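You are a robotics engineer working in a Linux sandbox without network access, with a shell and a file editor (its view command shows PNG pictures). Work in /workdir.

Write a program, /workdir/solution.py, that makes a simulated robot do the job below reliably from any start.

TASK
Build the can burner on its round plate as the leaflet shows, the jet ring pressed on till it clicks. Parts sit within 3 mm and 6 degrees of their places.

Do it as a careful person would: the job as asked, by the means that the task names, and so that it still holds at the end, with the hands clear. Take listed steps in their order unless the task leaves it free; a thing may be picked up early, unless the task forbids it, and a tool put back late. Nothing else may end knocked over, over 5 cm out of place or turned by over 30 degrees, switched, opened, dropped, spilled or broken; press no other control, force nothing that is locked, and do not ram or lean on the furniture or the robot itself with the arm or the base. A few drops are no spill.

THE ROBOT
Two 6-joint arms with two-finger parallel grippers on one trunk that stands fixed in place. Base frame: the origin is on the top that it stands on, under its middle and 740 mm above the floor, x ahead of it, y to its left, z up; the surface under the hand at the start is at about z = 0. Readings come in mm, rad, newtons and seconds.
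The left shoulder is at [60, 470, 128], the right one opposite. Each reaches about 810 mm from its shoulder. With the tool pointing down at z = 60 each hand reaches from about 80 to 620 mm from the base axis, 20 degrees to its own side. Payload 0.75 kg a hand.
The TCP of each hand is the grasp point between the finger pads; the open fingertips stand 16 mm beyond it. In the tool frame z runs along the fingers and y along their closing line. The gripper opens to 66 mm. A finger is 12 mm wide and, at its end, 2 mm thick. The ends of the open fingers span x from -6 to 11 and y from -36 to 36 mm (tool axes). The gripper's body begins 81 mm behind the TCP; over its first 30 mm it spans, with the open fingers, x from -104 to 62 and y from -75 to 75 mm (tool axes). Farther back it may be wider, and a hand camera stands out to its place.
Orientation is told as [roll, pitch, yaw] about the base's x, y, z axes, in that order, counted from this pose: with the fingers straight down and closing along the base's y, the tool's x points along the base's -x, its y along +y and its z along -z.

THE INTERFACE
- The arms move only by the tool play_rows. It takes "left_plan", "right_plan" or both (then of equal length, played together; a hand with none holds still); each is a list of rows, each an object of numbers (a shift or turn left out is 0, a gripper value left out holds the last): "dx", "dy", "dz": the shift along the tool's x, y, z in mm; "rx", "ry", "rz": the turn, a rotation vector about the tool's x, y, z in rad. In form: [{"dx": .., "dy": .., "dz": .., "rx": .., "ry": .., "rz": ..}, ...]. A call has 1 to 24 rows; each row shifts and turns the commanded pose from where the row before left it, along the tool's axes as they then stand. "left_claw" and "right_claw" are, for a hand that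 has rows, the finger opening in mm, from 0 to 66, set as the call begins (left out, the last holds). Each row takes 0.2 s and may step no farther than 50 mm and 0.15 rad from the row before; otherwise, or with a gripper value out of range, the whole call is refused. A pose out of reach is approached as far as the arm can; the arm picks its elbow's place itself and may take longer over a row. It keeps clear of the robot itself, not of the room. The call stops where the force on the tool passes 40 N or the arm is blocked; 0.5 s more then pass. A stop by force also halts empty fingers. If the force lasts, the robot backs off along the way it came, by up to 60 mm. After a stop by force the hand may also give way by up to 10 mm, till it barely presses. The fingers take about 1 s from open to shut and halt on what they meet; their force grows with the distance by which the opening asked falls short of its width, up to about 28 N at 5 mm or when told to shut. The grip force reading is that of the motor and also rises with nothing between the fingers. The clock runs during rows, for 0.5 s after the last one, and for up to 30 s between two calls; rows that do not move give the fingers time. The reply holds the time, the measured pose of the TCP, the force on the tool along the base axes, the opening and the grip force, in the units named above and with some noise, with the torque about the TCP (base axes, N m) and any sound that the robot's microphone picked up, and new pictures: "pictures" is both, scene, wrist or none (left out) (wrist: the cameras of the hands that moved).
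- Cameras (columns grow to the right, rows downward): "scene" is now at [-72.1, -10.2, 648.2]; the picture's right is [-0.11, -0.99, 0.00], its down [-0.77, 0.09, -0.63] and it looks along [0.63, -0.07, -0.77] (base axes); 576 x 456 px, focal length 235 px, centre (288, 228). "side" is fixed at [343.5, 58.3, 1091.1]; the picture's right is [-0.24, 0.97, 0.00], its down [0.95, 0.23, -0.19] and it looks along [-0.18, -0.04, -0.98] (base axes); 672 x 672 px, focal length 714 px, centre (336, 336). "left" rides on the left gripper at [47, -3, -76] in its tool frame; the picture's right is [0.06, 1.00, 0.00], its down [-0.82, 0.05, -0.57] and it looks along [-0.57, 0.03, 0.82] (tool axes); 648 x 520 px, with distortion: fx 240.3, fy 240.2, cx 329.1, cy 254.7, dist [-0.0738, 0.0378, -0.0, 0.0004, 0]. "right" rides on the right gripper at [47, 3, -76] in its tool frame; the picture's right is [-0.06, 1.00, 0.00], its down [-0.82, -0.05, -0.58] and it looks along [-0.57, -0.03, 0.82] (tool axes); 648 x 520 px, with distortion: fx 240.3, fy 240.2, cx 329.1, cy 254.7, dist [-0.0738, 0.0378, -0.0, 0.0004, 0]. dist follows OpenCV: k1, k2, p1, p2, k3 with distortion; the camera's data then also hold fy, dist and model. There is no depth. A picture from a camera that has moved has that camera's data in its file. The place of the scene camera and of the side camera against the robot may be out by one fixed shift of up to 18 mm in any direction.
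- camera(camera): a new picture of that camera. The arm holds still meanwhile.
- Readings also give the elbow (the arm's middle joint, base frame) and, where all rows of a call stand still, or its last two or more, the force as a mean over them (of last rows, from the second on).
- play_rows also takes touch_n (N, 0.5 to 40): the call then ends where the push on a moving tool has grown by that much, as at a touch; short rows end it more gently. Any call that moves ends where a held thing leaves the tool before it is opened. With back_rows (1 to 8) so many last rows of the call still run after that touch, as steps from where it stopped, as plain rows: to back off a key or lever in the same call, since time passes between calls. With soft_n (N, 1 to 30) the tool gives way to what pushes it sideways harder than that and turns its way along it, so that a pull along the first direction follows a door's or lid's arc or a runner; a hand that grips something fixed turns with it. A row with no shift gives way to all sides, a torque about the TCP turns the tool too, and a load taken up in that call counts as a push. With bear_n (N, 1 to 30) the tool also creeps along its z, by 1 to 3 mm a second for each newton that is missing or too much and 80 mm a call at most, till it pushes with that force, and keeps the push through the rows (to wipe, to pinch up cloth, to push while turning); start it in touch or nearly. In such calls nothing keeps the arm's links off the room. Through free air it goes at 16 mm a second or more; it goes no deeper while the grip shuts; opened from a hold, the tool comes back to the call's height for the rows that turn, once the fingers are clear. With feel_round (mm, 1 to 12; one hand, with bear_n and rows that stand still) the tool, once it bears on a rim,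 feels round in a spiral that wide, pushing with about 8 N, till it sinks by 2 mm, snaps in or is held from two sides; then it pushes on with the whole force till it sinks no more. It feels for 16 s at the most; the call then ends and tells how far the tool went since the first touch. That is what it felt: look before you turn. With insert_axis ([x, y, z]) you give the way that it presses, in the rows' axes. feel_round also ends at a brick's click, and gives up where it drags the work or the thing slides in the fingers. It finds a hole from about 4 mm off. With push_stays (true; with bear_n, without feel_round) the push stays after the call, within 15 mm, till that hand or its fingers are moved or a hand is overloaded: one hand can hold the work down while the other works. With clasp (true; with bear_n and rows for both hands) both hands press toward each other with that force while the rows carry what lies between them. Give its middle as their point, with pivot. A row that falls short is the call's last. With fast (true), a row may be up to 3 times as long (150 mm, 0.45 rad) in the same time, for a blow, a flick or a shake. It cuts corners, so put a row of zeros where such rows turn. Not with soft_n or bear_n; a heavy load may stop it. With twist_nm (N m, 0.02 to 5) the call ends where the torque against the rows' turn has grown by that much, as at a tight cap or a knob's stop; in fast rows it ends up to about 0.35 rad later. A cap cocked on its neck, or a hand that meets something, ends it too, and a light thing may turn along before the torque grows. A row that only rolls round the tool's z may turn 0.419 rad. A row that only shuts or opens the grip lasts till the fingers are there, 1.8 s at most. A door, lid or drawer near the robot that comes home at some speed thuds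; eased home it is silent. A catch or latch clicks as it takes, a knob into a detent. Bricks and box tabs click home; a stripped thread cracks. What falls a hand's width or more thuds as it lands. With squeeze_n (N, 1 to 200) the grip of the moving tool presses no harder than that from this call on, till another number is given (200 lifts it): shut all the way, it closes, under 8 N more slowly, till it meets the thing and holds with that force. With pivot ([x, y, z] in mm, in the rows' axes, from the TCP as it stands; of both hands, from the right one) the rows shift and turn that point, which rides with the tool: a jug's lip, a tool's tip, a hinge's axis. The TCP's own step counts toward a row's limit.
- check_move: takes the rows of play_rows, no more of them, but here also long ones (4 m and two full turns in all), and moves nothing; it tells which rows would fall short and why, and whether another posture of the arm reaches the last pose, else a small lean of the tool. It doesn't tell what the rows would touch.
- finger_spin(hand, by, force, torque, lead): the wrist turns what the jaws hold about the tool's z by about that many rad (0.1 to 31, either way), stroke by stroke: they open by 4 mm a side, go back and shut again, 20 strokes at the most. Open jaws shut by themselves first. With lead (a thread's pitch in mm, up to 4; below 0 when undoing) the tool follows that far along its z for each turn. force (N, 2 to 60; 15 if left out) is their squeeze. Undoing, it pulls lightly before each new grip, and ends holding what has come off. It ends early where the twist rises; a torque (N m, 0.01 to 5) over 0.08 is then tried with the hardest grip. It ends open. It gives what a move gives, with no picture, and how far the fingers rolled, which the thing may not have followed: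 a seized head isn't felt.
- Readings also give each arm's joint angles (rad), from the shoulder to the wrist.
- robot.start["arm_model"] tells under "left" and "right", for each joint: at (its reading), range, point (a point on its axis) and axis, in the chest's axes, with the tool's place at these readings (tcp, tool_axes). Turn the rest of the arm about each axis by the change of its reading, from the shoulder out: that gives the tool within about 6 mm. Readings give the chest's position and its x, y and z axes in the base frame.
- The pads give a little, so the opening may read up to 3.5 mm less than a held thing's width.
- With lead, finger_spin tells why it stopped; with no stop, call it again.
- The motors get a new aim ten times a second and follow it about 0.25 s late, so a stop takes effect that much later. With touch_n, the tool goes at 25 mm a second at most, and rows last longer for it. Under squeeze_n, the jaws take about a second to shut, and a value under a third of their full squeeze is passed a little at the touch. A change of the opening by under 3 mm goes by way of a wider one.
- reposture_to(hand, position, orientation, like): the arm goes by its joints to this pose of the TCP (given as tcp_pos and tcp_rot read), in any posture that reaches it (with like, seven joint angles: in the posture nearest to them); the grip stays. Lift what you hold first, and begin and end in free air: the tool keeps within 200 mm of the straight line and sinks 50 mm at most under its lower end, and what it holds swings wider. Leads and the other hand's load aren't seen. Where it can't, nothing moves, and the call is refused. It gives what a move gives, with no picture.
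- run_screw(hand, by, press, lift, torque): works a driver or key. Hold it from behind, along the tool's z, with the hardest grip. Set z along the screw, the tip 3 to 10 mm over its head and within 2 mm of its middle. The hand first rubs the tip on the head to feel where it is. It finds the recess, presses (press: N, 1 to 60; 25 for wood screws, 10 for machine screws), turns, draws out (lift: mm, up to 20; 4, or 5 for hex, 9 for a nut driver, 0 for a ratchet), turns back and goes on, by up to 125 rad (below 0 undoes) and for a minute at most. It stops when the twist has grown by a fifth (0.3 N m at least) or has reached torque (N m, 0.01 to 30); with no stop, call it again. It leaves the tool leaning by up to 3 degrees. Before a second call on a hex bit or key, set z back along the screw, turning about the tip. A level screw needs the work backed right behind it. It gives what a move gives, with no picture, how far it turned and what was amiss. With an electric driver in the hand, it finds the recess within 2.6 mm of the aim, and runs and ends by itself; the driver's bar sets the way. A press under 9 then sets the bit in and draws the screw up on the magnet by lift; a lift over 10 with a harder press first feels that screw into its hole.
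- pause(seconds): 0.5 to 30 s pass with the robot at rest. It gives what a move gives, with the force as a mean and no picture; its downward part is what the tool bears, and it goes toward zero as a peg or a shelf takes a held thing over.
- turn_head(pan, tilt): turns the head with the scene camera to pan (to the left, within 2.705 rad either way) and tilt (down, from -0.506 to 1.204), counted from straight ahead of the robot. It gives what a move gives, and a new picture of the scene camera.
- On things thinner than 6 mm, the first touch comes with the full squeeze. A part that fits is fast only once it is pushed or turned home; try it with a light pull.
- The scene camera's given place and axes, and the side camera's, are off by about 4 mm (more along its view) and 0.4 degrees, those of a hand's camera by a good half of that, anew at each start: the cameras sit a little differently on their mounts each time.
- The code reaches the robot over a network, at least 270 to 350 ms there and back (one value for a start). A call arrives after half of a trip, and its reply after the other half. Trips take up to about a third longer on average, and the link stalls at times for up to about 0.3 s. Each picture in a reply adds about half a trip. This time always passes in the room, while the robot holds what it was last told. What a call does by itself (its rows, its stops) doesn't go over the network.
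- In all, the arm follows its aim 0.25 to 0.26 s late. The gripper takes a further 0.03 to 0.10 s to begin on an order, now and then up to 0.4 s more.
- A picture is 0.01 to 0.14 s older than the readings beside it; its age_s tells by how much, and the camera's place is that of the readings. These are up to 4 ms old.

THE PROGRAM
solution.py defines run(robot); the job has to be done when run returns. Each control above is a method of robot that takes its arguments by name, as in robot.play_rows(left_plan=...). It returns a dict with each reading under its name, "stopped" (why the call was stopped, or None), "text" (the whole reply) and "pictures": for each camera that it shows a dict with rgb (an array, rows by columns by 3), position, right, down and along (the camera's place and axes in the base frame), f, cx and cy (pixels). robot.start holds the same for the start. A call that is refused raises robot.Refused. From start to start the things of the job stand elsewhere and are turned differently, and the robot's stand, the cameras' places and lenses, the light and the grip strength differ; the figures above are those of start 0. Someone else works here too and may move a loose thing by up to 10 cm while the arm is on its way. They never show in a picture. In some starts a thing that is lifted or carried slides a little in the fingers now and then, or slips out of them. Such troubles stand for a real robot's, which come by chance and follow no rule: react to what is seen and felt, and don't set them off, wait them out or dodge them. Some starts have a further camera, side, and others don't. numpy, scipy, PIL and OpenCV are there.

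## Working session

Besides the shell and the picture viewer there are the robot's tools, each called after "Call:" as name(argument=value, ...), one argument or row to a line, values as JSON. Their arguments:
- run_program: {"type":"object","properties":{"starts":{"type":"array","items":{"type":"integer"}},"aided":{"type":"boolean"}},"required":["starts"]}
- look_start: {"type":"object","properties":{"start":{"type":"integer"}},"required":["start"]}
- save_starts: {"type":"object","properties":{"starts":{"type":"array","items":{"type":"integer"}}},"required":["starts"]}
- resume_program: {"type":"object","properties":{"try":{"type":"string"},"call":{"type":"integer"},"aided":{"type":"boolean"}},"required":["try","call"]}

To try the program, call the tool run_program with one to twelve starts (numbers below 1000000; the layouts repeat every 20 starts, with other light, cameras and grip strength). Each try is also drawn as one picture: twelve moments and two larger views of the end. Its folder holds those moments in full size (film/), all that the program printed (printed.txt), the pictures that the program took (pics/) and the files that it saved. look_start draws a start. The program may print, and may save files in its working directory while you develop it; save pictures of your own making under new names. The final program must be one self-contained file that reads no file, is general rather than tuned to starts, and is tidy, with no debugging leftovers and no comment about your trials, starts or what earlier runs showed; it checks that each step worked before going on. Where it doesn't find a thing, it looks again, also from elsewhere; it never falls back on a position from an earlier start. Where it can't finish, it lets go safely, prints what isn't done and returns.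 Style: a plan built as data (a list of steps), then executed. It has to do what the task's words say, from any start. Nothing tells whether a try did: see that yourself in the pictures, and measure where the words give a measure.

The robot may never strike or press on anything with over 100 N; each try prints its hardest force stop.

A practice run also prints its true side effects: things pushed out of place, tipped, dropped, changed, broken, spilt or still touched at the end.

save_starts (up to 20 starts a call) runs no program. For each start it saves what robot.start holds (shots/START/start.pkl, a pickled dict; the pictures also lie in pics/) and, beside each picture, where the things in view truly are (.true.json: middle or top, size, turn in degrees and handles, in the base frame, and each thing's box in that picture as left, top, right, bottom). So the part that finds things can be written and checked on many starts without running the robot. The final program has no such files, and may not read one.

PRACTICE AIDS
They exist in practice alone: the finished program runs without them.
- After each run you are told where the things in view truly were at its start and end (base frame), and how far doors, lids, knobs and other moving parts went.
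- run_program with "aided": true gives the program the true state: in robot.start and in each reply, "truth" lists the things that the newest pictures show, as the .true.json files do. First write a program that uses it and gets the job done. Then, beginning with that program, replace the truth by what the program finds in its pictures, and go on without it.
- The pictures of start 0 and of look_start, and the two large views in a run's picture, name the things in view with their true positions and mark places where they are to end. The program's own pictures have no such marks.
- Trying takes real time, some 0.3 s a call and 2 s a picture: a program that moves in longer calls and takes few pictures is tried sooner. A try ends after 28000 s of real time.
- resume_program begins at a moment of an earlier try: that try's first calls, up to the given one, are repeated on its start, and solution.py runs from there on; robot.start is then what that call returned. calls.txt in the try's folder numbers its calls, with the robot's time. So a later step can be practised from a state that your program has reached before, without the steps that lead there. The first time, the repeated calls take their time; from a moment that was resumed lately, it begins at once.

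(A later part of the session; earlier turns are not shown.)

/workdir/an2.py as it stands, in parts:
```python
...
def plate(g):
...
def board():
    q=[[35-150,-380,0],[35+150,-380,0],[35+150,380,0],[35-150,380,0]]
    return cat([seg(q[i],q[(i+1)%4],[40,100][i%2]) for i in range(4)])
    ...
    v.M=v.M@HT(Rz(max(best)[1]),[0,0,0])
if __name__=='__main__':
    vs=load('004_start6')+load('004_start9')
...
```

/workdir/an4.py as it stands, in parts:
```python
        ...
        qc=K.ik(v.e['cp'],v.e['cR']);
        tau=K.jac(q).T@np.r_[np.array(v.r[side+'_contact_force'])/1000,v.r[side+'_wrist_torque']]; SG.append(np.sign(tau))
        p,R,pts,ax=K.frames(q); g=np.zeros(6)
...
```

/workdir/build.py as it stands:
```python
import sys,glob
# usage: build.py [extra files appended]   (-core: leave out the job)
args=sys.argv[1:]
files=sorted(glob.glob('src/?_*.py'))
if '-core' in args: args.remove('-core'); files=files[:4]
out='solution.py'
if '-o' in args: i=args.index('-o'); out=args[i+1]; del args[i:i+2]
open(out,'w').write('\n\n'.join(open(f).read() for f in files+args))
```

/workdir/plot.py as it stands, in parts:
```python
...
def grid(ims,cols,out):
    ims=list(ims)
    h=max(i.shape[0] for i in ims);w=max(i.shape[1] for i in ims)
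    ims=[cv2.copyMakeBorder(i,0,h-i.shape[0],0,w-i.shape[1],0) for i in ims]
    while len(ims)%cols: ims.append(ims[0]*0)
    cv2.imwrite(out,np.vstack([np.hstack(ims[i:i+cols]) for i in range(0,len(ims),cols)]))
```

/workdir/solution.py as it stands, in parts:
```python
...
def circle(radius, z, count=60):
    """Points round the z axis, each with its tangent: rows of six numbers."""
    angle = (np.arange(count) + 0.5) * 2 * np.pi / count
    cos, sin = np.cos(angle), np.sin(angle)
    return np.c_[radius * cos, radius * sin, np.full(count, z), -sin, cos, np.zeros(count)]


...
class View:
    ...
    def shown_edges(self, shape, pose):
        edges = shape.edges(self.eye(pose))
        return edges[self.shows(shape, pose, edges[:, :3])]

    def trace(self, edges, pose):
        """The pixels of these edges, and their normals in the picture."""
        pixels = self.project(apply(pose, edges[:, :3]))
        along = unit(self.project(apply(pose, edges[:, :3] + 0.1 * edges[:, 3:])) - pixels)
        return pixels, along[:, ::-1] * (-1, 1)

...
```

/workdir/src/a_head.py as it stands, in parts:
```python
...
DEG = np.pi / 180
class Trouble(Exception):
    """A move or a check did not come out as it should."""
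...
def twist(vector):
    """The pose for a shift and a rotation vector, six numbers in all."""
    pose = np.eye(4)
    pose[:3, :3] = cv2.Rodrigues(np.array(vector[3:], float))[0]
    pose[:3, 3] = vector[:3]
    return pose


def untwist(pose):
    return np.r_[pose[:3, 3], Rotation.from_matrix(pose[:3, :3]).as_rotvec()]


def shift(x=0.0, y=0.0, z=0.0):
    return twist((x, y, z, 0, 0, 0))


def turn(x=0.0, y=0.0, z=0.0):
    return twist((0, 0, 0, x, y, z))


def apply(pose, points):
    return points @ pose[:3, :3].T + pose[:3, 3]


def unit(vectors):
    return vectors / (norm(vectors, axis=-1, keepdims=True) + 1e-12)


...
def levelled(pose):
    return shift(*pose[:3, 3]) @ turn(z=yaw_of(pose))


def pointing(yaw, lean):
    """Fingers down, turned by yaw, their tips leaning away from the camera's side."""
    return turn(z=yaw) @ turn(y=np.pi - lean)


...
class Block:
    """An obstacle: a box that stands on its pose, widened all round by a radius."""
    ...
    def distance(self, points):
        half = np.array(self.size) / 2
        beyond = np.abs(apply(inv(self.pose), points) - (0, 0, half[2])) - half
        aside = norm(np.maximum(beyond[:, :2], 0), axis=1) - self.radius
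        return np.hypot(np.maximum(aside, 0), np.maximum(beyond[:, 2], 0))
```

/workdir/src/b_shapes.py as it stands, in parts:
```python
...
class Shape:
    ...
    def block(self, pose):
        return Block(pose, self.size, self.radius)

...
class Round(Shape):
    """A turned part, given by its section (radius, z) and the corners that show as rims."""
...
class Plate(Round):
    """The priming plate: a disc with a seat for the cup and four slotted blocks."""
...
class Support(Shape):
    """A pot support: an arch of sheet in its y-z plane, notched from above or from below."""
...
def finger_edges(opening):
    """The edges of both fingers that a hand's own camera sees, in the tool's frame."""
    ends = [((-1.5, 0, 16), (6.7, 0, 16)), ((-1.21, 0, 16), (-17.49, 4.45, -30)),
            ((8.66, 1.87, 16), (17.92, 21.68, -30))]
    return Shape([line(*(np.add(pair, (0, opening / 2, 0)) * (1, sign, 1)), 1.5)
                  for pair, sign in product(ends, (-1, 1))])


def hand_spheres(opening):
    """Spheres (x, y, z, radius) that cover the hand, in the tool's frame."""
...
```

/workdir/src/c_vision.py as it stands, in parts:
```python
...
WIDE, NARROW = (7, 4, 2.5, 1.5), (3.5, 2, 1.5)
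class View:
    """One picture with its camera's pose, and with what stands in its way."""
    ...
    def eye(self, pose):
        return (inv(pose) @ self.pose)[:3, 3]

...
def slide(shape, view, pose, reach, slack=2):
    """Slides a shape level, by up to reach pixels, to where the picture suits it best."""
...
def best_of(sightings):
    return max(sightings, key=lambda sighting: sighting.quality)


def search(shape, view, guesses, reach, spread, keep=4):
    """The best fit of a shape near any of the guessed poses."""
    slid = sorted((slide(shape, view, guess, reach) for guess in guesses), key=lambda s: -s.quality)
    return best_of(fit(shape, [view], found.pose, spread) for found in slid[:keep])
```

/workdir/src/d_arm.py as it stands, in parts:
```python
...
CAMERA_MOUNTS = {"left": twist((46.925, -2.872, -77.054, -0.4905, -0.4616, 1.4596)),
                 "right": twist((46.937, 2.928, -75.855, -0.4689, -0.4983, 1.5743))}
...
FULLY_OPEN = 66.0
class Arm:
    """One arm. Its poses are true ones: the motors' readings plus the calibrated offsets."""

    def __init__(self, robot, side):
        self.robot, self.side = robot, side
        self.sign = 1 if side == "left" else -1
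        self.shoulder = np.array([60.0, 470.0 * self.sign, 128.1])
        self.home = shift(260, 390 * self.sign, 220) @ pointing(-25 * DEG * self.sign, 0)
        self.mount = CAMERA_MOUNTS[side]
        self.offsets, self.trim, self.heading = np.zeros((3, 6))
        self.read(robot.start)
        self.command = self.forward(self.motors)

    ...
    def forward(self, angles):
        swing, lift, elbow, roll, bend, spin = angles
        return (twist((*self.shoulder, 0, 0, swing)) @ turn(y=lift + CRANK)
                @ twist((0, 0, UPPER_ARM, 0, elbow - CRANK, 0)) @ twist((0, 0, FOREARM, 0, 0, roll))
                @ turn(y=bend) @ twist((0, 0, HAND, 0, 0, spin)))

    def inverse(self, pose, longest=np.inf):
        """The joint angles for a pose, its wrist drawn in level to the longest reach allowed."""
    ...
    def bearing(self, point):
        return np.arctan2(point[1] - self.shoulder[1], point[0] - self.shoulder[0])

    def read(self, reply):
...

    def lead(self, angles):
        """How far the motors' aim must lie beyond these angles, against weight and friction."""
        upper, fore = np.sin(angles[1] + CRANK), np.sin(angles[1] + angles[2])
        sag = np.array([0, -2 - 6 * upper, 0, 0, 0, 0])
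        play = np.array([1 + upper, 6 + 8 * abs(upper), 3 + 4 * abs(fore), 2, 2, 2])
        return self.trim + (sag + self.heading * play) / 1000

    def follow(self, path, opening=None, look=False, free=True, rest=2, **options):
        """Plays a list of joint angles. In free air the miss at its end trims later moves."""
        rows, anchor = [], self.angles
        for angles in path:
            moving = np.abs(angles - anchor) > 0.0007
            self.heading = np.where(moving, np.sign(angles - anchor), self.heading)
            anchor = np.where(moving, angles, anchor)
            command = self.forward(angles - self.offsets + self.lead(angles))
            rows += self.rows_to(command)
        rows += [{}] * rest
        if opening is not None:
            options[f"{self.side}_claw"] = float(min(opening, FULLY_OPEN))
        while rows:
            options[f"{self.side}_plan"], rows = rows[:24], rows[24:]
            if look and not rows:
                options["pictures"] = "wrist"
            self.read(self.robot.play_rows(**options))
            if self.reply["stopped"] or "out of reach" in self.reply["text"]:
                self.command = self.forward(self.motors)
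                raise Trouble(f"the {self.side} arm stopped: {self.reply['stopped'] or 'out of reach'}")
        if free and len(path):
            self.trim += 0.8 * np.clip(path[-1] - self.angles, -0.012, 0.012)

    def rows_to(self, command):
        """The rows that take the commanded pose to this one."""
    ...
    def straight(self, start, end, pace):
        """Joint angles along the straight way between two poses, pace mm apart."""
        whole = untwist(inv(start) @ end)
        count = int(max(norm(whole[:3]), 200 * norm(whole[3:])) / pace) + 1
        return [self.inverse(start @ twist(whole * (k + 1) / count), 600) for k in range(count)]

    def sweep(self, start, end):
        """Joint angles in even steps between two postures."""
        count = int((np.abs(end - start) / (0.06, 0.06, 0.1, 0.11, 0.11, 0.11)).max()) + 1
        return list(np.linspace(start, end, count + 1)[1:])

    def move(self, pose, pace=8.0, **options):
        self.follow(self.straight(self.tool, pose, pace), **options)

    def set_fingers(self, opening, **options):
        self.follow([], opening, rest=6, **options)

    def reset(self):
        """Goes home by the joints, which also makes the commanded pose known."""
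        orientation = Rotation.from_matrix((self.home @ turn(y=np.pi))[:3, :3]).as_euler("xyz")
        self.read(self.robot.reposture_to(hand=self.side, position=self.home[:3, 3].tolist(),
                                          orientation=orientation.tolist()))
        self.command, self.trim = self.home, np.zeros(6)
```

```bash
cd /workdir && ls runs/008_start1/pics | head -5; ls runs/008_start1/pics | wc -l
python3 - <<'E'
import re
s=open('src/d_arm.py').read()
s=s.replace("self.offsets, self.trim, self.heading = np.zeros((3, 6))","self.offsets, self.trim = np.zeros(6), np.zeros(6)")
s=s.replace('''    def lead(self, angles):''','''    def lead(self, angles, heading):''')
s=s.replace('''        sag = np.array([0, -2 - 6 * upper, 0, 0, 0, 0])
        play = np.array([1 + upper, 6 + 8 * abs(upper), 3 + 4 * abs(fore), 2, 2, 2])
        return self.trim + (sag + self.heading * play) / 1000''','''        sag = np.array([0, -4 - 12 * upper, -5, 0, -2, 0])
        play = np.array([0.8 + upper, 5 + 10 * abs(upper), 2 + 2 * abs(fore), 1.5, 1.5, 1.5])
        return self.trim + (sag + heading * play) / 1000''')
s=s.replace('''            moving = np.abs(angles - anchor) > 0.0007
            self.heading = np.where(moving, np.sign(angles - anchor), self.heading)
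            anchor = np.where(moving, angles, anchor)
            command = self.forward(angles - self.offsets + self.lead(angles))
            rows += self.rows_to(command)''','''            anchor = np.clip(anchor, angles - 0.003, angles + 0.003)
            lead = self.lead(angles, (angles - anchor) / 0.003)
            rows += self.rows_to(self.forward(angles - self.offsets + lead))''')
s=s.replace("self.trim += 0.8 * np.clip(path[-1] - self.angles, -0.012, 0.012)","self.trim += 0.55 * np.clip(path[-1] - self.angles, -0.02, 0.02)")
open('src/d_arm.py','w').write(s)
E
cat > src/e_parts.py <<'E'
# ---------------------------------------------------------------- the kit

@dataclass(eq=False)
class Part:
    name: str
    shape: Shape
    seat: np.ndarray        # its place in the plate's frame
    entry: float            # the height over that place at which it meets its guide
    width: float            # its width where it is gripped
    tips: float             # the height of the fingertips over its underside
    offsets: tuple = (0,)   # how far from its middle it may be gripped
    slack: float = 1.0      # the height over its place at which it may be let go

    def grips(self):
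        """The ways to hold it: a cost, and its pose in the tool's frame."""
        for degrees, offset in product((0, 8, 15, 22, 30, 40, 52, -15, -30), self.offsets):
            lean = degrees * DEG
            height = self.tips + 5 * (np.cos(lean) + abs(np.sin(lean)))
            tool = shift(0, -offset, height) @ pointing(90 * DEG, lean) @ shift(-2.5, 0, -11)
            yield abs(degrees - 15) / 15 + offset / 15, inv(tool)

    @property
    def opening(self):
        return min(FULLY_OPEN, self.width + 20)


PLATE = Plate()
BOARD_SIZE = (300, 760, 9)
CUP = Part("blue fuel cup", Round(
    [(0, 0), (25, 0), (26.5, 2), (26.5, 9.6), (25, 9.6), (25, 16), (24.2, 18), (23.7, 18),
     (23.7, 2.4), (0, 2.4)], (2, 3, 6, 8),
    [("blue", 26.5, 6), ("grey", 8, 2.5), ("grey", 17, 2.5), ("grey", 23.4, 12)]),
    shift(z=6), entry=4, width=50, tips=11)
WICK = Part("black felt wick", Round(
    [(18.2, 0), (22.5, 0.5), (22.5, 24), (20, 26), (18.2, 26)], (0, 1, 2, 3),
    [("black", 22.5, 7), ("black", 22.5, 18), ("black", 20, 26), ("black", 17.9, 18)]),
    shift(z=8.4), entry=16, width=45, tips=17.5)
WALL = Part("copper inner wall", Round(
    [(16, 0), (17.4, 1.5), (17.4, 32.5), (16, 34)], (0, 1, 2, 3),
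    [("copper", 17.4, 8), ("copper", 17.4, 24), ("copper", 16.7, 33.5), ("copper", 15.7, 28)]),
    shift(z=8.4), entry=26, width=35, tips=25, slack=3)
RING = Part("red jet ring", Round(
    [(26, 0), (27.5, 0), (27.5, 22), (20.1, 30.1), (15.45, 30.1), (15.45, 28), (26, 21)], (1, 2, 3, 4),
    [("red", 27.5, 7), ("red", 27.5, 15), ("grey", 24, 26), ("grey", 18, 30.2)]),
    shift(z=15.6), entry=19, width=55, tips=9, slack=6)
PLUG = Part("brass filler plug", Round(
    [(0, 0), (13, 0), (15, 3), (15, 7.3), (18.5, 7.3), (18.5, 9.4), (7.05, 9.4), (7.05, 19.7),
     (0, 19.7)], (1, 4, 5, 6, 7),
    [("brass", 15.5, 9.5), ("brass", 11, 9.5), ("brass", 4, 19.8)]),
    shift(z=38.4), entry=7.5, width=14, tips=11.5)
STEEL = Part("steel pot support", Support("grey", notch_up=True),
             shift(z=6), entry=14, width=2, tips=62, offsets=(0, 14, 28))
BRASS = Part("brass pot support", Support("brass", notch_up=False),
             shift(z=6) @ turn(z=90 * DEG), entry=20, width=2, tips=62, offsets=(17, 27, 37))
E
cat > src/f_bench.py <<'E'
# ---------------------------------------------------------------- the bench

LOOSE = (15, 15, 6, 0.2, 0.2, 0.1)
CALIBRATION_VIEWS = [(210, 0, 12), (165, 45, 25), (165, -45, 5), (150, 0, 32), (150, -20, 18)]


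def whitened(sighting, view):
    """A function from the pose expected in the camera's frame to its miss in standard deviations."""
    doubt = inv(sighting.information + 1e-4 * np.eye(6)) + np.diag(np.square([0.25] * 3 + [0.002] * 3))
    scale, back = inv(np.linalg.cholesky(doubt)), inv(sighting.pose) @ view.pose
    return lambda expected: scale @ untwist(back @ expected)


class Bench:
    """What is known of the things on the table, and how to move and look among them."""

    def __init__(self, robot):
        self.robot = robot
        self.arms = [Arm(robot, "left"), Arm(robot, "right")]
        self.plate = self.board = None
        self.fixtures = [Block(shift(), (0, 0, 400), 55)]
        self.loose = {}
        self.built = {}

    def floors(self):
        return [Block(shift(z=-100), (3000, 3000, 100)), self.board, Block(self.plate, (0, 0, 6), 64)]

    def things(self, without=None):
        """The shapes and poses of the parts that lie about or are built in."""
        places = {**self.loose, **{part: self.plate @ pose for part, pose in self.built.items()}}
        return [(part.shape, pose) for part, pose in places.items() if part is not without]

    def obstacles(self, without=None):
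        slots = [Block(self.plate @ turn(z=k * 90 * DEG) @ shift(46), (26, 9, 20)) for k in range(4)]
        return self.fixtures + slots + [shape.block(pose) for shape, pose in self.things(without)]

    @staticmethod
    def clearance(poses, spheres, blocks):
        points = np.vstack([apply(pose, spheres[:, :3]) for pose in poses])
        radii = np.tile(spheres[:, 3], len(poses))
        return min((block.distance(points) - radii).min() for block in blocks)

    def travel(self, arm, goal, part=None, held=None, **options):
        """Takes a hand, and the part that it holds, to a pose by the lowest way that is clear."""
        spheres = np.vstack([hand_spheres(arm.opening), hand_spheres(options.get("opening", arm.opening))])
        if part is not None:
            outline = apply(held, part.shape.sharp[::3, :3])
            spheres = np.vstack([spheres, np.c_[outline, np.zeros(len(outline))]])
        blocks = self.floors() + self.obstacles(part)
        start, ways = arm.tool, []
        for rise in (0, 15, 30, 50, 75, 100, 130, 170, 220):
            height = min(start[2, 3], goal[2, 3]) + rise
            ends = [arm.inverse(shift(z=max(0, height - pose[2, 3])) @ pose, 598) for pose in (start, goal)]
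            steps = np.linspace(*ends, 3 * len(arm.sweep(*ends)))
            ways.append((self.clearance([arm.forward(angles) for angles in steps], spheres, blocks), ends))
            if ways[-1][0] > 16:
                break
        first, last = max(ways, key=lambda way: way[0])[1]
        arm.follow(arm.straight(start, arm.forward(first), 15) + [first] + arm.sweep(first, last) + [last]
                   + arm.straight(arm.forward(last), goal, 15), **options)

    def park(self, arm):
        if norm(arm.tool[:3, 3] - arm.home[:3, 3]) > 40:
            self.travel(arm, arm.home)

    def other(self, arm):
        return self.arms[arm is self.arms[0]]

    def viewpoint(self, arm, point, distance, yaw=0, lean=15, aim=14):
        """The free pose nearest to this yaw and lean (degrees) from which a hand sees the point."""
        sight = arm.mount[:3, 3] + distance * np.array([-np.sin(aim * DEG), 0, np.cos(aim * DEG)])
        changes = product(range(-75, 76, 15), range(-21, 36, 7))
        for more_yaw, more_lean in sorted(changes, key=lambda change: np.hypot(change[0] / 3, change[1])):
            pose = (shift(*point) @ pointing(arm.bearing(point) + (yaw + more_yaw) * DEG,
                                             (lean + more_lean) * DEG) @ shift(*-sight))
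            if arm.room(pose) > 0.05 and self.clearance(
                    [pose], hand_spheres(FULLY_OPEN), self.floors() + self.obstacles()) > 20:
                return pose
        raise Trouble(f"the {arm.side} hand has no view of {np.round(point)}")

    def calibrate(self):
        """Finds each arm's joint offsets and camera mount from its fingers and from the plate."""
        fingers, plates, rough = [], [], self.plate

        def misses(values):
            self.plate = rough @ twist((*values[:2] * 25, 0, 0, 0, values[2] * 0.05))
            for arm, own in zip(self.arms, values[3:].reshape(2, 12)):
                arm.offsets = own[:6] * (0.02, 0.02, 0.02, 0.05, 0.05, 0.05)
                arm.mount = CAMERA_MOUNTS[arm.side] @ twist(own[6:] * np.repeat((1.8, 0.005), 3))
            return np.concatenate(
                [values] + [miss(inv(arm.mount)) for arm, miss in fingers]
                + [miss(inv(arm.forward(motors + arm.offsets) @ arm.mount) @ self.plate)
                   for arm, motors, miss in plates])

        values = np.zeros(27)
        for arm in self.arms:
            for wish in CALIBRATION_VIEWS:
                self.travel(arm, self.viewpoint(arm, self.plate[:3, 3], *wish), look=True)
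                seen = self.find_plate(arm.view)
                if seen.quality > 0.4:
                    plates.append((arm, arm.motors, whitened(seen, arm.view)))
                own = fit(finger_edges(arm.opening), [arm.view], arm.tool,
                          (2, 2, 2, 0.005, 0.005, 0.005), (14, 9, *WIDE))
                if own.quality > 0.5:
                    fingers.append((arm, whitened(own, arm.view)))
                values = least_squares(misses, values, loss="soft_l1", f_scale=3, max_nfev=10).x
                misses(values)
            if sum(entry[0] is arm for entry in plates) < 3:
                raise Trouble(f"the {arm.side} hand's camera does not see the plate")
            self.park(arm)

    def find_plate(self, view):
        guesses = [levelled(self.plate) @ twist((0, 0, z, 0, 0, yaw * DEG))
                   for z, yaw in product((-12, 0, 12), (-7, 0, 7))]
        rough = best_of(slide(PLATE, view, guess, 70, slack=4) for guess in guesses).pose
        guesses = [rough @ twist((0, 0, z, 0, 0, yaw * DEG)) for z, yaw in product((-8, 0, 8), (-5, 0, 5))]
        return search(PLATE, view, guesses, 12, (15, 15, 15, 0.06, 0.06, 0.1))

    def follow_plate(self, view):
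        """The plate's pose as this view has it."""
        seen = fit(PLATE, [view], levelled(self.plate), (3, 3, 1.5, 0.004, 0.004, 0.03))
        if seen.quality < 0.4:
            seen = best_of([seen, self.find_plate(view)])
        return seen.pose if seen.quality > 0.3 else self.plate

    def examine(self, arm, part):
        """Measures a loose part in the hand's newest picture."""
        arm.view.blockers = self.things(part)
        known, shape = self.loose[part], part.shape
        about = [shift(*shape.centre) @ turn(*np.multiply(way, size)) @ shift(*-shape.centre)
                 for way in ((1, 0), (-1, 0), (0, 1), (0, -1)) for size in (0.25,)]
        guesses = [known] + ([known @ change for change in about] if isinstance(shape, Round) else [])
        seen = search(shape, arm.view, guesses, 25, LOOSE)
        if seen.quality < 0.35:
            del self.loose[part]
            raise Trouble(f"the {part.name} is not where it was")
        self.loose[part] = seen.pose
E
cat > src/h_job.py <<'E'
# ---------------------------------------------------------------- the job

IN_HAND = (0.7, 2, 2, 0.04, 0.02, 0.02)


class Builder(Finder):
    """The steps of the job."""

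    def stance(self, arm, part, pose, held, opening, rise):
        """The cheapest turn of a part at this pose for a hand that holds it so: (cost, pose)."""
        spheres, floors, obstacles = hand_spheres(opening), self.floors(), self.obstacles(part)
        beside = [block for block in obstacles
                  if not block.radius or norm(block.pose[:2, 3] - pose[:2, 3]) > 10]
        best = (np.inf, None)
        for spin in part.shape.spins:
            tool = pose @ turn(z=spin) @ inv(held)
            room = min(arm.room(tool), arm.room(shift(z=rise) @ tool))
            if room < 0.02:
                continue
            roll, spun = arm.inverse(tool)[[3, 5]]
            cost = max(0, 0.25 - room) * 10 + 0.5 * roll ** 2 + 0.2 * spun ** 2 + 3 * abs(tool[2, 1])
            if cost < best[0] and self.clearance([tool], spheres, floors) > 1.5:
                gap = self.clearance([tool, shift(z=15) @ tool, shift(z=rise) @ tool], spheres, beside)
                cost += 15 / gap if gap > 2 else np.inf
                if cost < best[0]:
                    best = (cost, pose @ turn(z=spin))
        return best

    def seat_of(self, part):
        """A part's place in the plate's frame, centred on the part that takes it."""
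        guide = {WICK: CUP, WALL: WICK, RING: CUP, PLUG: RING}.get(part)
        return shift(*self.built[guide][:2, 3]) @ part.seat if guide else part.seat

    def choose_grip(self, part, goal):
        """The arm and the grip that best take a part from where it lies to the goal."""
        best = (np.inf, None, None)
        for (cost, held), arm in product(sorted(part.grips(), key=lambda grip: grip[0]), self.arms):
            if cost < best[0]:
                cost += self.stance(arm, part, self.loose[part], held, part.opening, 30)[0]
            if cost < best[0]:
                cost += self.stance(arm, part, goal, held, part.width + 10, part.entry + 12)[0]
            if cost < best[0]:
                best = (cost, arm, held)
        return best[1:]

    def pick(self, arm, part, held):
        """Grips a loose part and lifts it. Returns its pose in the tool's frame."""
        self.park(self.other(arm))
        top = part.shape.size[2] - part.tips
        for height in (top + 35, top + 7):
            pose = self.stance(arm, part, self.loose[part], held, part.opening, 30)[1]
            if pose is None:
                raise Trouble(f"the {arm.side} hand cannot get at the {part.name}")
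            self.loose[part] = pose
            grasp = pose @ inv(held)
            way = unit(np.array([0, 0, 1]) - grasp[2, 1] * grasp[:3, 1])
            if height > top + 20:
                self.travel(arm, shift(*way * height) @ grasp, opening=part.opening, look=True)
            else:
                arm.move(shift(*way * height) @ grasp, look=True)
            self.examine(arm, part)
        pose = self.stance(arm, part, self.loose[part], held, part.opening, 30)[1]
        for height in (3, 0, 0, 0):
            arm.move(shift(*way * height) @ pose @ inv(held), 4, look=True)
            if norm((arm.tool - pose @ inv(held))[:3, 3]) < 1.1:
                break
        held = inv(arm.tool) @ pose
        held[1, 3] = 0
        arm.set_fingers(0, look=True)
        if not part.width - 5 < arm.opening < part.width + 5:
            raise Trouble(f"the fingers missed the {part.name}")
        held = self.in_hand(arm, part, held, [arm.view])
        arm.move(shift(z=30) @ arm.tool, 5, look=True)
        return self.in_hand(arm, part, held, [arm.view])

    def in_hand(self, arm, part, held, views):
        """The pose of a held part in the tool's frame, measured anew."""
        for view in views:
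            view.blockers = [(PLATE, self.plate), *self.things(part)]
        seen = fit(part.shape, views, arm.tool @ held, IN_HAND)
        return inv(arm.tool) @ seen.pose

    def measure(self, arm, part, held, watcher):
        """Measures the plate and the held part in the same pictures."""
        views = [arm.view]
        if watcher:
            watcher.read(self.robot.camera(camera=watcher.side))
            views.append(watcher.view)
        for view in views:
            view.blockers = [(part.shape, arm.tool @ held), *self.things(part)]
        self.plate = self.follow_plate(arm.view)
        for view in views[1:]:
            view.pose = self.plate @ inv(self.follow_plate(view)) @ view.pose
        return self.in_hand(arm, part, held, views)

    def insert(self, arm, part, held):
        """Carries a part to its place and lowers it in, correcting by sight at each step."""
        goal = self.stance(arm, part, self.plate @ self.seat_of(part), held, part.width + 10,
                           part.entry + 12)[1]
        if goal is None:
            raise Trouble(f"the {part.name} is held so that it cannot reach its place")
        seat, aim = inv(self.plate) @ goal, part.entry + 14
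        self.travel(arm, shift(z=aim) @ goal @ inv(held), part, held, look=True)
        watcher = self.other(arm) if isinstance(part.shape, Support) else None
        if watcher:
            self.travel(watcher, self.viewpoint(watcher, apply(self.plate, np.array([0, 0, 35])), 235,
                                                15 * watcher.sign, 40, 17), opening=FULLY_OPEN)
        for _ in range(30):
            held = self.measure(arm, part, held, watcher)
            off = untwist(inv(self.plate @ seat) @ arm.tool @ held)
            height, aside = off[2], norm(off[:2])
            stuck = aim < part.entry and height > aim + 3
            if height < part.slack:
                return held
            if stuck or height > part.entry + 6 or height > part.entry and aside > 0.9:
                aim = part.entry + 3
            else:
                aim = max(min(height - 7, part.entry - 4), part.slack - 3)
            off[:3] = 0, 0, aim
            off[3:] = np.clip(off[3:], -0.005, 0.005)
            arm.move(self.plate @ seat @ twist(off) @ inv(held), 3, look=True, free=aim > part.entry)
        raise Trouble(f"the {part.name} does not go in")

    def press(self, arm, part, held):
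        down = arm.tool[2, :3] * -1
        for force in (8, 16, 26):
            arm.follow([], rest=15, bear_n=force, insert_axis=down.tolist(), look=True)
            print(arm.reply["text"])
            arm.command = arm.forward(arm.motors)
            held = self.measure(arm, part, held, None)
            if "click" in arm.reply["text"]:
                break
        return held

    def let_go(self, arm, part):
        arm.set_fingers(part.width + 9)
        arm.move(shift(z=32) @ arm.tool, 6)

    def check(self, arm, part, pose):
        """Looks whether a part sits in its place."""
        self.travel(arm, self.viewpoint(arm, apply(pose, part.shape.centre), 165, lean=25),
                    opening=FULLY_OPEN, look=True)
        arm.view.blockers = self.things()
        self.plate = self.follow_plate(arm.view)
        arm.view.blockers = [(PLATE, self.plate), *self.things(part)]
        seen = fit(part.shape, [arm.view], self.plate @ self.seat_of(part), (3, 3, 3, 0.05, 0.05, 0.03))
        del self.loose[part]
        self.built[part] = inv(self.plate) @ seen.pose

    def make_room(self):
        for arm in self.arms:
            arm.reset()

    def add(self, part):
        """Finds a part, takes it and builds it in."""
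        for _ in range(3):
            try:
                self.locate(part)
                arm, held = self.choose_grip(part, self.plate @ self.seat_of(part))
                held = self.pick(arm, part, held)
                break
            except Trouble as trouble:
                print(trouble)
        held = self.insert(arm, part, held)
        if part is RING:
            held = self.press(arm, part, held)
        self.loose[part] = arm.tool @ held
        self.let_go(arm, part)
        self.park(self.other(arm))
        self.check(arm, part, self.loose[part])

    def clear_hands(self):
        for arm in self.arms:
            self.park(arm)


PLAN = [
    ("move the hands out of the view", Builder.make_room, ()),
    ("find the plate and the parts", Builder.survey, ()),
    ("calibrate the arms on the plate", Builder.calibrate, ()),
    ("set the fuel cup into the plate", Builder.add, (CUP,)),
    ("put the wick into the cup", Builder.add, (WICK,)),
    ("put the inner wall into the wick", Builder.add, (WALL,)),
    ("press the jet ring on till it clicks", Builder.add, (RING,)),
    ("put the filler plug in", Builder.add, (PLUG,)),
    ("slot the steel pot support in", Builder.add, (STEEL,)),
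    ("slot the brass pot support in across it", Builder.add, (BRASS,)),
    ("take the hands clear", Builder.clear_hands, ()),
]


def run(robot):
    builder = Builder(robot)
    for number, (_, action, arguments) in enumerate(PLAN):
        try:
            action(builder, *arguments)
        except Trouble as trouble:
            print(f"Stopped: {trouble}. Not done: {'; '.join(step[0] for step in PLAN[number:])}.")
            return
E
cat > src/g_find.py <<'E'
class Finder(Bench):
    def truth(self):
        T={t['name']:t for t in self.robot.start['truth']}
        T.update({t['name']:t for t in self.robot.turn_head(pan=0,tilt=1.0)['truth']})
        return T
    def true_pose(self,part,T):
        t=T[part.name]
        return shift(*t['centre'])@turn(y=-t['tilt']*DEG*isinstance(part.shape,Round))@shift(*-part.shape.centre)
    def survey(self):
        T=self.truth()
        self.plate=shift(*T['steel priming plate']['centre'][:2],9)
        self.board=Block(self.plate@shift(35,0,-9),BOARD_SIZE)
        self.fixtures.append(Block(self.board.pose@shift(165)@turn(y=27*DEG)@shift(50),(100,520,300)))
        for p in CUP,WICK,WALL,RING,PLUG,STEEL,BRASS: self.loose[p]=self.true_pose(p,T)
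        for p in STEEL,BRASS: self.fixtures.append(Block(self.loose[p],(16,125,14)))
    def locate(self,part):
        self.loose[part]=self.true_pose(part,self.truth())
E
cat > dev.py <<'E'
# ---- development hooks
import pickle, time, traceback, zlib
np.set_printoptions(precision=2,suppress=True,linewidth=200)
NAMES={id(PLATE):'plate',**{id(p.shape):n for n,p in dict(cup=CUP,wick=WICK,wall=WALL,ring=RING,plug=PLUG,steel=STEEL,brass=BRASS).items()}}
D=dict(n=0,views=[],log=[],b=None,ctx=[],t=0)
def note(*a): D['log'].append('%3d %4.0fs '%(D['n'],D['t'])+' '.join(str(x) for x in a))
def v6(T): return untwist(T)*[1,1,1,57.3,57.3,57.3]
def nm(p): return NAMES.get(id(getattr(p,'shape',p)),'other')
class Rec:
    def __init__(s,r): s._r=r; s.start=r.start; s.Refused=r.Refused
    def __getattr__(s,k):
        f=getattr(s._r,k)
        def g(**a):
            r=f(**a); D['n']+=1; D['t']=r.get('time',D['t']); D['r']=r
            extra=[l for l in r['text'].split('\n') if not l.startswith(('time','left_','right_','chest','head','picture'))]
            if r['stopped'] or extra: note('!!',k,r['stopped'],extra)
            return r
        return g
_vinit=View.__init__
def vinit(s,p):
    _vinit(s,p)
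    s.meta=dict(n=D['n'],pic={k:v for k,v in p.items() if k!='rgb'},png=cv2.imencode('.png',s.rgb[...,::-1],[16,1])[1],fits=[],ctx=list(D['ctx']),truth=D.get('r',{}).get('truth'))
    s.meta['clear']=s.clear; D['views'].append(s.meta)
View.__init__=vinit
_fit=fit
def fit(shape,views,guess,spread,*a,**k):
    r=_fit(shape,views,guess,spread,*a,**k)
    for v in views: v.meta['fits'].append(dict(shape=nm(shape),cam=v.pose.copy(),guess=guess,pose=r.pose,q=r.quality,n=r.points,bl=[(nm(a),b) for a,b in v.blockers],ctx=D['ctx'][-1] if D['ctx'] else ''))
    return r
def qs(v):
    o={}
    for f in v.meta['fits']: o[f['shape']]=max(o.get(f['shape'],(0,0)),(round(float(f['q']),2),f['n']))
    return ' '.join('%s %.2f/%d'%(k,*x) for k,x in o.items())
def wrap(cls,name,after=None):
    f=getattr(cls,name,None)
    if f is None: return
    def g(s,*a,**k):
        D['ctx'].append(name)
        try: r=f(s,*a,**k)
        except Trouble as e:
            if not hasattr(e,'seen'): note('TROUBLE in',name,e); e.seen=1
            raise
        finally: D['ctx'].pop()
        if after:
            try: after(s,r,*a)
            except Exception as e: note('hook',name,repr(e))
        return r
    setattr(cls,name,g)
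def grip_text(h):
    t=inv(h); return 'tip %s lean %.0f'%(apply(t,np.array([2.5,0,16.])),np.degrees(np.arctan2(t[1,2],-t[2,2])))
wrap(Builder,'calibrate',lambda s,r:[note('cal',a.side,a.offsets*57.3,v6(inv(CAMERA_MOUNTS[a.side])@a.mount),v6(s.plate)) for a in s.arms])
wrap(Builder,'find_plate',lambda s,r,v:note('find_plate',v6(r.pose),qs(v)))
wrap(Builder,'examine',lambda s,r,a,p,*_:note('examine',nm(p),apply(s.loose[p],p.shape.centre),'axis',s.loose[p][:3,2],qs(a.view)))
wrap(Builder,'choose_grip',lambda s,r,p,*_:note('grip',nm(p),r and r[0] and (r[0].side,grip_text(r[1]))))
wrap(Builder,'in_hand',lambda s,r,a,p,h,vs:note('held',nm(p),'w',a.opening,'d',v6(inv(h)@r),'rel',(inv(s.plate@shift(*s.seat_of(p)[:3,3]))@a.tool@r)[:3,3],(inv(s.plate)@a.tool@r)[:2,2]*57.3,'pl',v6(s.plate)[[0,1,2,5]],'F',a.reply[a.side+'_contact_force'][2],' | '.join(qs(v) for v in vs)))
wrap(Builder,'check',lambda s,r,a,p,*_:note('check',nm(p),v6(s.built[p]),qs(a.view)))
for _n in 'pick insert press let_go locate survey travel'.split(): wrap(Builder,_n)
PLAN=[(a,getattr(Builder,b.__name__),c) for a,b,c in PLAN]
_run=run
def run(robot):
    t=time.process_time()
    try: _run(Rec(robot))
    except Exception: print(traceback.format_exc()[-900:])
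    note('cpu',time.process_time()-t)
    open('log.txt','w').write('\n'.join(D['log'])+'\n')
    for m in D['views']: m['clear']=np.packbits(m['clear'])
    pickle.dump(D['views'],open('views.pkl','wb'))
E
python3 build.py dev.py && python3 -c "import solution"
```

```text
000_left.json
000_left.png
000_right.json
000_right.png
000_scene.json
128
```

Call:
run_program(
  starts=[1],
  aided=true,
)

```text
start 1: the program ran to its end; ended at 154 s after 56 calls; force stops 0; side effects: canb cup is still touched; picture: runs/009_start1/film.png
truly, at the start (base frame, mm): blue fuel cup middle [385.0, -42.0, 18.0], turned 84.0 degrees; black felt wick middle [339.0, 301.0, 22.0], turned -51.0 degrees; copper inner wall middle [213.0, 198.0, 26.0], turned 108.0 degrees; brass filler plug middle [156.0, 10.0, 19.0], turned 16.0 degrees; steel pot support middle [305.0, -170.0, 48.0], turned -90.0 degrees; brass pot support middle [380.0, -170.0, 48.0], turned -90.0 degrees; red jet ring middle [207.0, -233.0, 24.0], turned -112.0 degrees; can burner board middle [294.0, 30.0, 12.0], turned -90.0 degrees; steel priming plate middle [259.0, 30.0, 20.0], turned -90.0 degrees; can burner leaflet middle [566.0, 35.0, 133.0], turned -89.0 degrees
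truly, at the end (base frame, mm): blue fuel cup middle [259.0, 30.0, 31.0], turned 106.0 degrees; black felt wick middle [339.0, 301.0, 22.0], turned -51.0 degrees; copper inner wall middle [213.0, 198.0, 26.0], turned 108.0 degrees; brass filler plug middle [156.0, 10.0, 19.0], turned 16.0 degrees; steel pot support middle [305.0, -170.0, 48.0], turned -90.0 degrees; brass pot support middle [380.0, -170.0, 48.0], turned -90.0 degrees; red jet ring middle [207.0, -233.0, 24.0], turned -112.0 degrees; steel priming plate middle [259.0, 30.0, 20.0], turned -90.0 degrees; can burner board middle [294.0, 30.0, 12.0], turned -90.0 degrees; can burner leaflet middle [566.0, 35.0, 133.0], turned -89.0 degrees; teal pack towel middle [115.0, -712.0, 21.0], its own corners [[211.0, -631.0, 1.0], [186.0, -705.0, 1.0], [75.0, -814.0, 18.0], [132.0, -641.0, 7.0]], 22% lying open; blue bandana middle [420.0, -718.0, 25.0], its own corners [[476.0, -678.0, 38.0], [563.0, -693.0, 8.0], [307.0, -696.0, 91.0], [291.0, -755.0, 0.0]], 21% lying open
Stopped: the blue fuel cup does not go in. Not done: set the fuel cup into the plate; put the wick into the cup; put the inner wall into the wick; press the jet ring on till it clicks; put the filler plug in; slot the steel pot support in; slot the brass pot support in across it; take the hands clear.
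```

```bash
cd /workdir && head -42 runs/009_start1/log.txt | cut -c1-230; cat > show.py <<'E'
import sys,pickle,glob
from solution import *
from plot import grid
import solution as S
SH={n:(PLATE if n=='plate' else getattr(S,n.upper()).shape) for n in 'plate cup wick wall ring plug steel brass'.split()}
def load(run): return pickle.load(open(glob.glob(f'runs/{run}/views.pkl')[0],'rb'))
def mkview(m):
    v=View({**m['pic'],'rgb':cv2.imdecode(m['png'],1)[...,::-1]})
    v.clear=np.unpackbits(m['clear']).reshape(v.clear.shape)
    if m['fits']: v.pose=m['fits'][-1]['cam']
    return v
def bestfits(m):
    o={}
    for f in m['fits']:
        if f['shape'] in SH and (f['shape'] not in o or f['q']>o[f['shape']]['q']): o[f['shape']]=f
    return o
def overlay(v,items,label='',size=420,full=False):
    pts=[]
    for sh,pose,cam,bl in items:
        v.pose=cam;v.blockers=bl;e=v.shown_edges(sh,pose)
        if len(e): pts.append((v.trace(e,pose)[0],sh))
    main=[p for p,sh in pts if sh is not PLATE] or [p for p,sh in pts]
    if full or not main: c=np.array(v.rgb.shape[1::-1])/2;h=c[0]
    else:
        a=np.vstack(main);c=(a.max(0)+a.min(0))/2;h=(a.max(0)-a.min(0)).max()/2+22
    k=size/2/h;M=np.array([[k,0,size/2-k*c[0]],[0,k,size/2*(.8 if full else 1)-k*c[1]]])
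    im=cv2.warpAffine((255*(v.rgb[...,::-1]/255)**.75).astype(np.uint8),M,(size,int(size*(.8 if full else 1))),flags=cv2.INTER_CUBIC)
    for p,sh in pts:
        for x in p@M[:,:2].T+M[:,2]: cv2.circle(im,tuple(np.round(x*16).astype(int)),14,(255,255,0) if sh is PLATE else (0,255,0),-1,cv2.LINE_AA,4)
    cv2.putText(im,label,(3,13),0,.45,(0,0,255),1);return im
def tile(m,label='',**k):
    v=mkview(m);B=bestfits(m)
    return overlay(v,[(SH[n],f['pose'],f['cam'],[(SH[a],b) for a,b in f['bl'] if a in SH]) for n,f in B.items()],label+'%d '%m['n']+' '.join('%s %.2f'%(n,f['q']) for n,f in B.items()),**k)
if __name__=='__main__':
    a=sys.argv[1:];full='-f' in a;a=[x for x in a if x!='-f'];ims=[]
    for x in a:
        if 'start' in x: V=load(x)
        else: ims+=[tile(m,full=full,size=648 if full else 400) for m in V if m['n']==int(x)]
    grid(ims,min(len(ims),3 if full else 4),'v/a.png')
E
python3 show.py 009_start1 3 6 19 20 22 23 25 30
```

```text
  4   11s !! play_rows None ["left joints allow a turn about the tool's z of: [2.967, -2.967]"]
  4   11s find_plate [254.82  28.33  12.23  -0.59   0.74   0.08] plate 0.68/614
  5   16s !! play_rows None ["left joints allow a turn about the tool's z of: [4.189, -1.745]"]
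  5   16s find_plate [257.62  29.27   8.46  -0.2    0.06  -0.27] plate 0.62/588
  6   22s !! play_rows None ["left joints allow a turn about the tool's z of: [2.094, -3.84]"]
  7   23s !! play_rows None ["left joints allow a turn about the tool's z of: [2.094, -3.84]"]
  7   23s find_plate [259.37  31.35   8.54  -0.1   -0.    -0.29] plate 0.69/533
  8   28s !! play_rows None ["left joints allow a turn about the tool's z of: [2.967, -2.967]"]
  8   28s find_plate [258.56  32.38   9.41  -0.17   0.02   0.11] plate 0.62/580
  9   31s !! play_rows None ["left joints allow a turn about the tool's z of: [2.443, -3.491]"]
  9   31s find_plate [257.96  33.31   8.84   0.03   0.08   0.11] plate 0.65/584
 10   37s !! play_rows None ["left joints allow a turn about the tool's z of: [2.967, -2.967]"]
 11   42s !! play_rows None ["right joints allow a turn about the tool's z of: [2.967, -2.967]"]
 11   42s find_plate [264.14  18.16  10.33   1.     0.37   7.19] plate 0.40/607
 12   47s !! play_rows None ["right joints allow a turn about the tool's z of: [4.189, -1.92]"]
 12   47s find_plate [267.51  16.05  11.12  -0.3    0.75  11.51] plate 0.30/561
 13   53s !! play_rows None ["right joints allow a turn about the tool's z of: [2.094, -3.84]"]
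 13   53s find_plate [262.35  22.16  12.84  -2.03  -0.32   4.86] plate 0.63/550
 14   58s !! play_rows None ["right joints allow a turn about the tool's z of: [3.142, -2.967]"]
 14   58s find_plate [258.93  31.32   8.88  -0.02   0.02   0.48] plate 0.54/587
 15   62s !! play_rows None ["right joints allow a turn about the tool's z of: [2.618, -3.316]"]
 15   62s find_plate [259.86  33.73   9.28  -0.09  -0.06   0.42] plate 0.56/592
 16   68s !! play_rows None ["right joints allow a turn about the tool's z of: [3.142, -2.793]"]
 16   68s cal left [ 0.19 -0.02  0.6   0.75  0.04 -0.27] [ 0.66  0.8   0.43 -0.17  0.19  0.11] [259.78  33.83   9.     0.     0.     0.39]
 16   68s cal right [ 0.25  0.68 -0.73  0.93 -1.34  4.72] [ 0.22 -0.33  2.02 -0.23 -0.08 -0.01] [259.78  33.83   9.     0.     0.     0.39]
 17   69s grip cup ('left', 'tip [ 0.    1.29 12.29] lean 15')
 18   75s !! play_rows None ["left joints allow a turn about the tool's z of: [2.618, -3.316]"]
 19   77s !! play_rows None ["left joints allow a turn about the tool's z of: [2.618, -3.316]"]
 19   77s examine cup [386.7  -37.75  15.9 ] axis [-0.02  0.02  1.  ] cup 0.56/169
 20   80s !! play_rows None ["left joints allow a turn about the tool's z of: [2.967, -2.967]"]
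 20   80s examine cup [386.74 -37.95  16.22] axis [-0.01  0.02  1.  ] cup 0.57/168
 21   82s !! play_rows None ["left joints allow a turn about the tool's z of: [2.967, -3.142]"]
 22   84s !! play_rows None ["left joints allow a turn about the tool's z of: [2.967, -3.142]"]
 23   86s !! play_rows None ["left joints allow a turn about the tool's z of: [2.967, -3.142]"]
 24   88s !! play_rows None ["left joints allow a turn about the tool's z of: [2.967, -3.142]"]
 24   88s held cup w 49.3 d [-0.02  0.16 -0.27  0.14  0.24 -0.  ] rel [126.65 -73.27  -8.  ] [-0.7   1.09] pl [259.78  33.83   9.     0.39] F 0.7 cup 0.53/149
 25   91s !! play_rows None ["left joints allow a turn about the tool's z of: [2.967, -3.142]"]
 25   91s held cup w 49.3 d [-0.12 -0.25  0.25 -0.68  0.58 -0.  ] rel [126.62 -71.3   15.8 ] [-0.26 -0.43] pl [259.78  33.83   9.     0.39] F -7.4 cup 0.55/148
 26   95s !! play_rows None ["left joints allow a turn about the tool's z of: [3.491, -2.443]"]
 26   95s held cup w 49.0 d [-0.22 -0.19  0.1  -0.49  0.14  0.  ] rel [-0.06 -1.59 21.75] [0.09 0.05] pl [259.72  34.01   9.09   0.4 ] F 4.9 plate 0.59/293 cup 0.55/148
 27   98s !! play_rows None ["left joints allow a turn about the tool's z of: [3.491, -2.443]"]
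 27   98s held cup w 49.0 d [-0.04 -0.11  0.14 -0.06  0.09  0.  ] rel [-0.59 -0.71  9.15] [ 0.14 -0.03] pl [259.35  33.85   9.2    0.42] F 5.0 plate 0.62/350 cup 0.56/148
```

View /workdir/v/a.png

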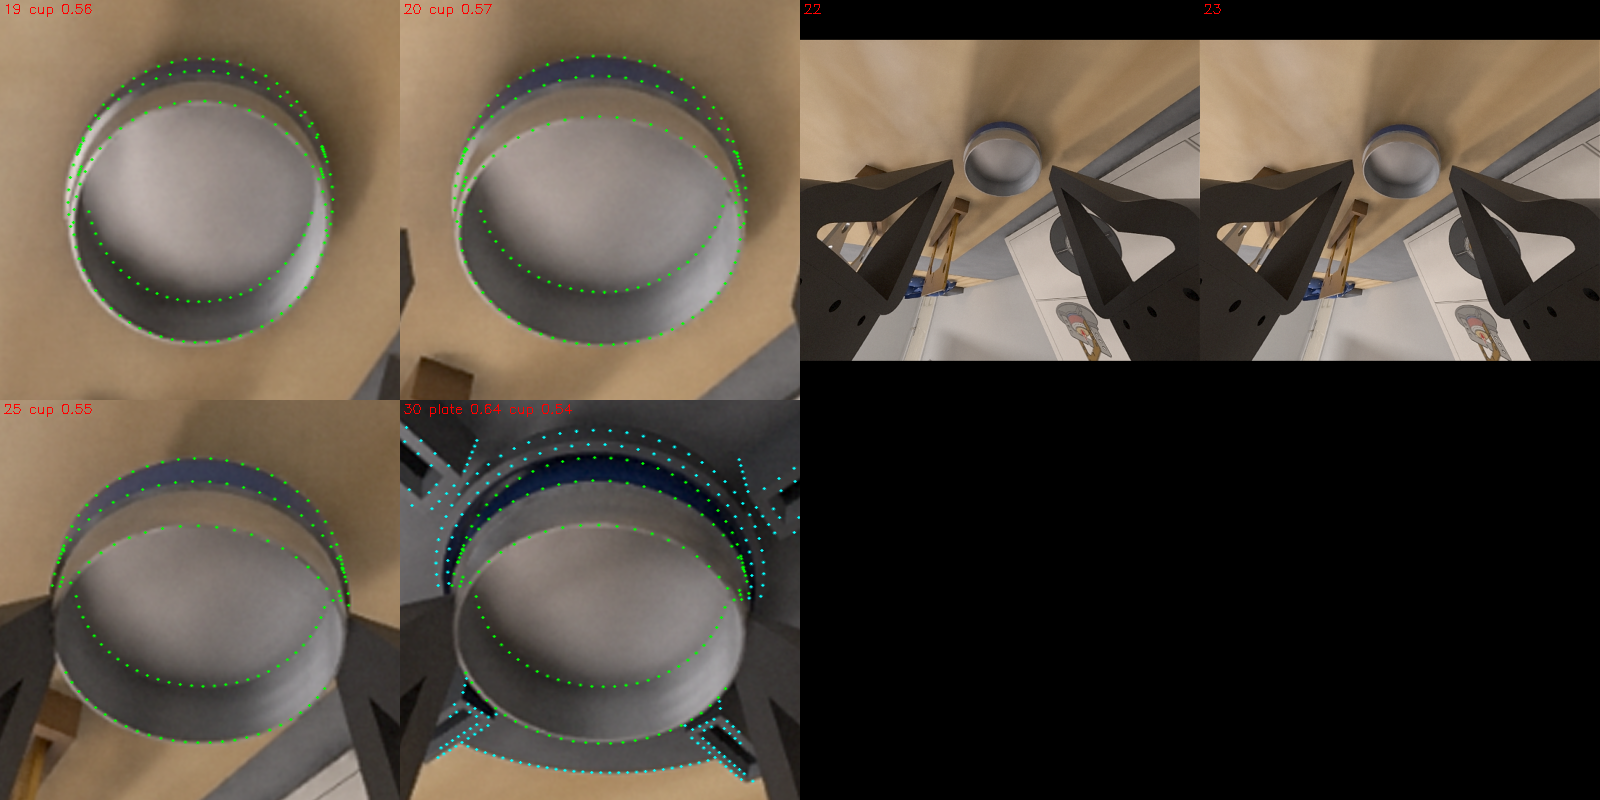

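```bash
cd /workdir && sed -i "s/('time','left_','right_','chest','head','picture')/('time','left_','right_','chest','head','picture','left joints','right joints')/" dev.py && grep -v 'joints allow' runs/009_start1/log.txt | sed -n 19,32p | cut -c1-200; python3 show.py 009_start1 11 12 13 9
```

```text
 27   98s held cup w 49.0 d [-0.04 -0.11  0.14 -0.06  0.09  0.  ] rel [-0.59 -0.71  9.15] [ 0.14 -0.03] pl [259.35  33.85   9.2    0.42] F 5.0 plate 0.62/350 cup 0.56/148
 28  100s held cup w 49.0 d [ 0.3  -0.42  0.84 -0.06 -0.54  0.  ] rel [-0.36 -0.01  8.05] [0.53 0.51] pl [259.38  34.11   9.03   0.4 ] F 3.3 plate 0.64/357 cup 0.62/147
 29  102s held cup w 49.0 d [ 0.01  0.25 -0.3   0.91  0.15  0.  ] rel [0.5  0.1  1.69] [-0.51  0.98] pl [259.46  34.08   9.03   0.39] F 8.8 plate 0.64/362 cup 0.54/147
 30  104s held cup w 49.0 d [-0.01  0.1  -0.06 -0.03  0.07  0.  ] rel [ 0.71 -0.18  1.6 ] [-0.51  0.88] pl [259.49  34.1    9.03   0.4 ] F 5.7 plate 0.64/362 cup 0.54/147
 31  106s held cup w 49.0 d [ 0.05 -0.17  0.19 -0.26 -0.08  0.  ] rel [-0.27  1.15  3.41] [0.15 0.11] pl [259.53  33.67   9.24   0.39] F -6.5 plate 0.64/370 cup 0.56/147
 32  108s held cup w 49.0 d [-0.01  0.12 -0.08  0.09 -0.03 -0.  ] rel [ 0.26 -0.73  1.71] [-0.03  0.48] pl [259.57  33.89   9.2    0.4 ] F 8.5 plate 0.63/364 cup 0.56/146
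 33  110s held cup w 49.0 d [ 0.05 -0.21  0.22 -0.6  -0.41  0.  ] rel [-0.07  1.25  4.77] [1.02 0.05] pl [259.58  34.     9.31   0.4 ] F -7.7 plate 0.65/367 cup 0.62/147
 34  111s held cup w 49.0 d [ 0.   -0.04  0.05 -0.09 -0.18 -0.  ] rel [1.63 1.45 5.72] [0.72 0.04] pl [259.38  33.86   9.19   0.4 ] F -6.7 plate 0.64/349 cup 0.62/145
 35  113s held cup w 49.0 d [ 0.03 -0.12  0.13 -0.12 -0.17  0.  ] rel [-0.1   0.61  7.92] [ 0.7  -0.17] pl [259.96  33.92   9.21   0.42] F -3.5 plate 0.64/353 cup 0.65/145
 36  115s held cup w 49.0 d [ 0.01  0.05 -0.07  0.06 -0.09 -0.  ] rel [ 0.8  -0.31  3.67] [0.46 0.36] pl [259.58  33.81   9.16   0.39] F 4.4 plate 0.64/357 cup 0.64/146
 37  117s held cup w 49.0 d [-0.02 -0.02  0.01 -0.04  0.08 -0.  ] rel [0.36 0.36 7.32] [ 0.32 -0.09] pl [259.38  33.98   9.31   0.4 ] F -8.2 plate 0.63/351 cup 0.63/146
 38  119s held cup w 49.0 d [-0.01  0.06 -0.04  0.1  -0.02 -0.  ] rel [ 0.28 -1.79  4.75] [-0.04  0.31] pl [259.48  33.81   8.98   0.4 ] F 4.3 plate 0.63/353 cup 0.65/146
 39  121s held cup w 49.0 d [-0.   -0.03  0.02 -0.03  0.02 -0.  ] rel [ 0.4  -1.8   7.18] [-0.21  0.46] pl [259.36  33.95   9.13   0.4 ] F -5.1 plate 0.63/344 cup 0.63/146
 40  122s held cup w 49.0 d [-0.   -0.    0.02  0.02  0.08 -0.  ] rel [ 0.37 -1.77  8.  ] [-0.3   0.48] pl [259.62  34.01   8.9    0.39] F -5.0 plate 0.62/343 cup 0.62/145
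```

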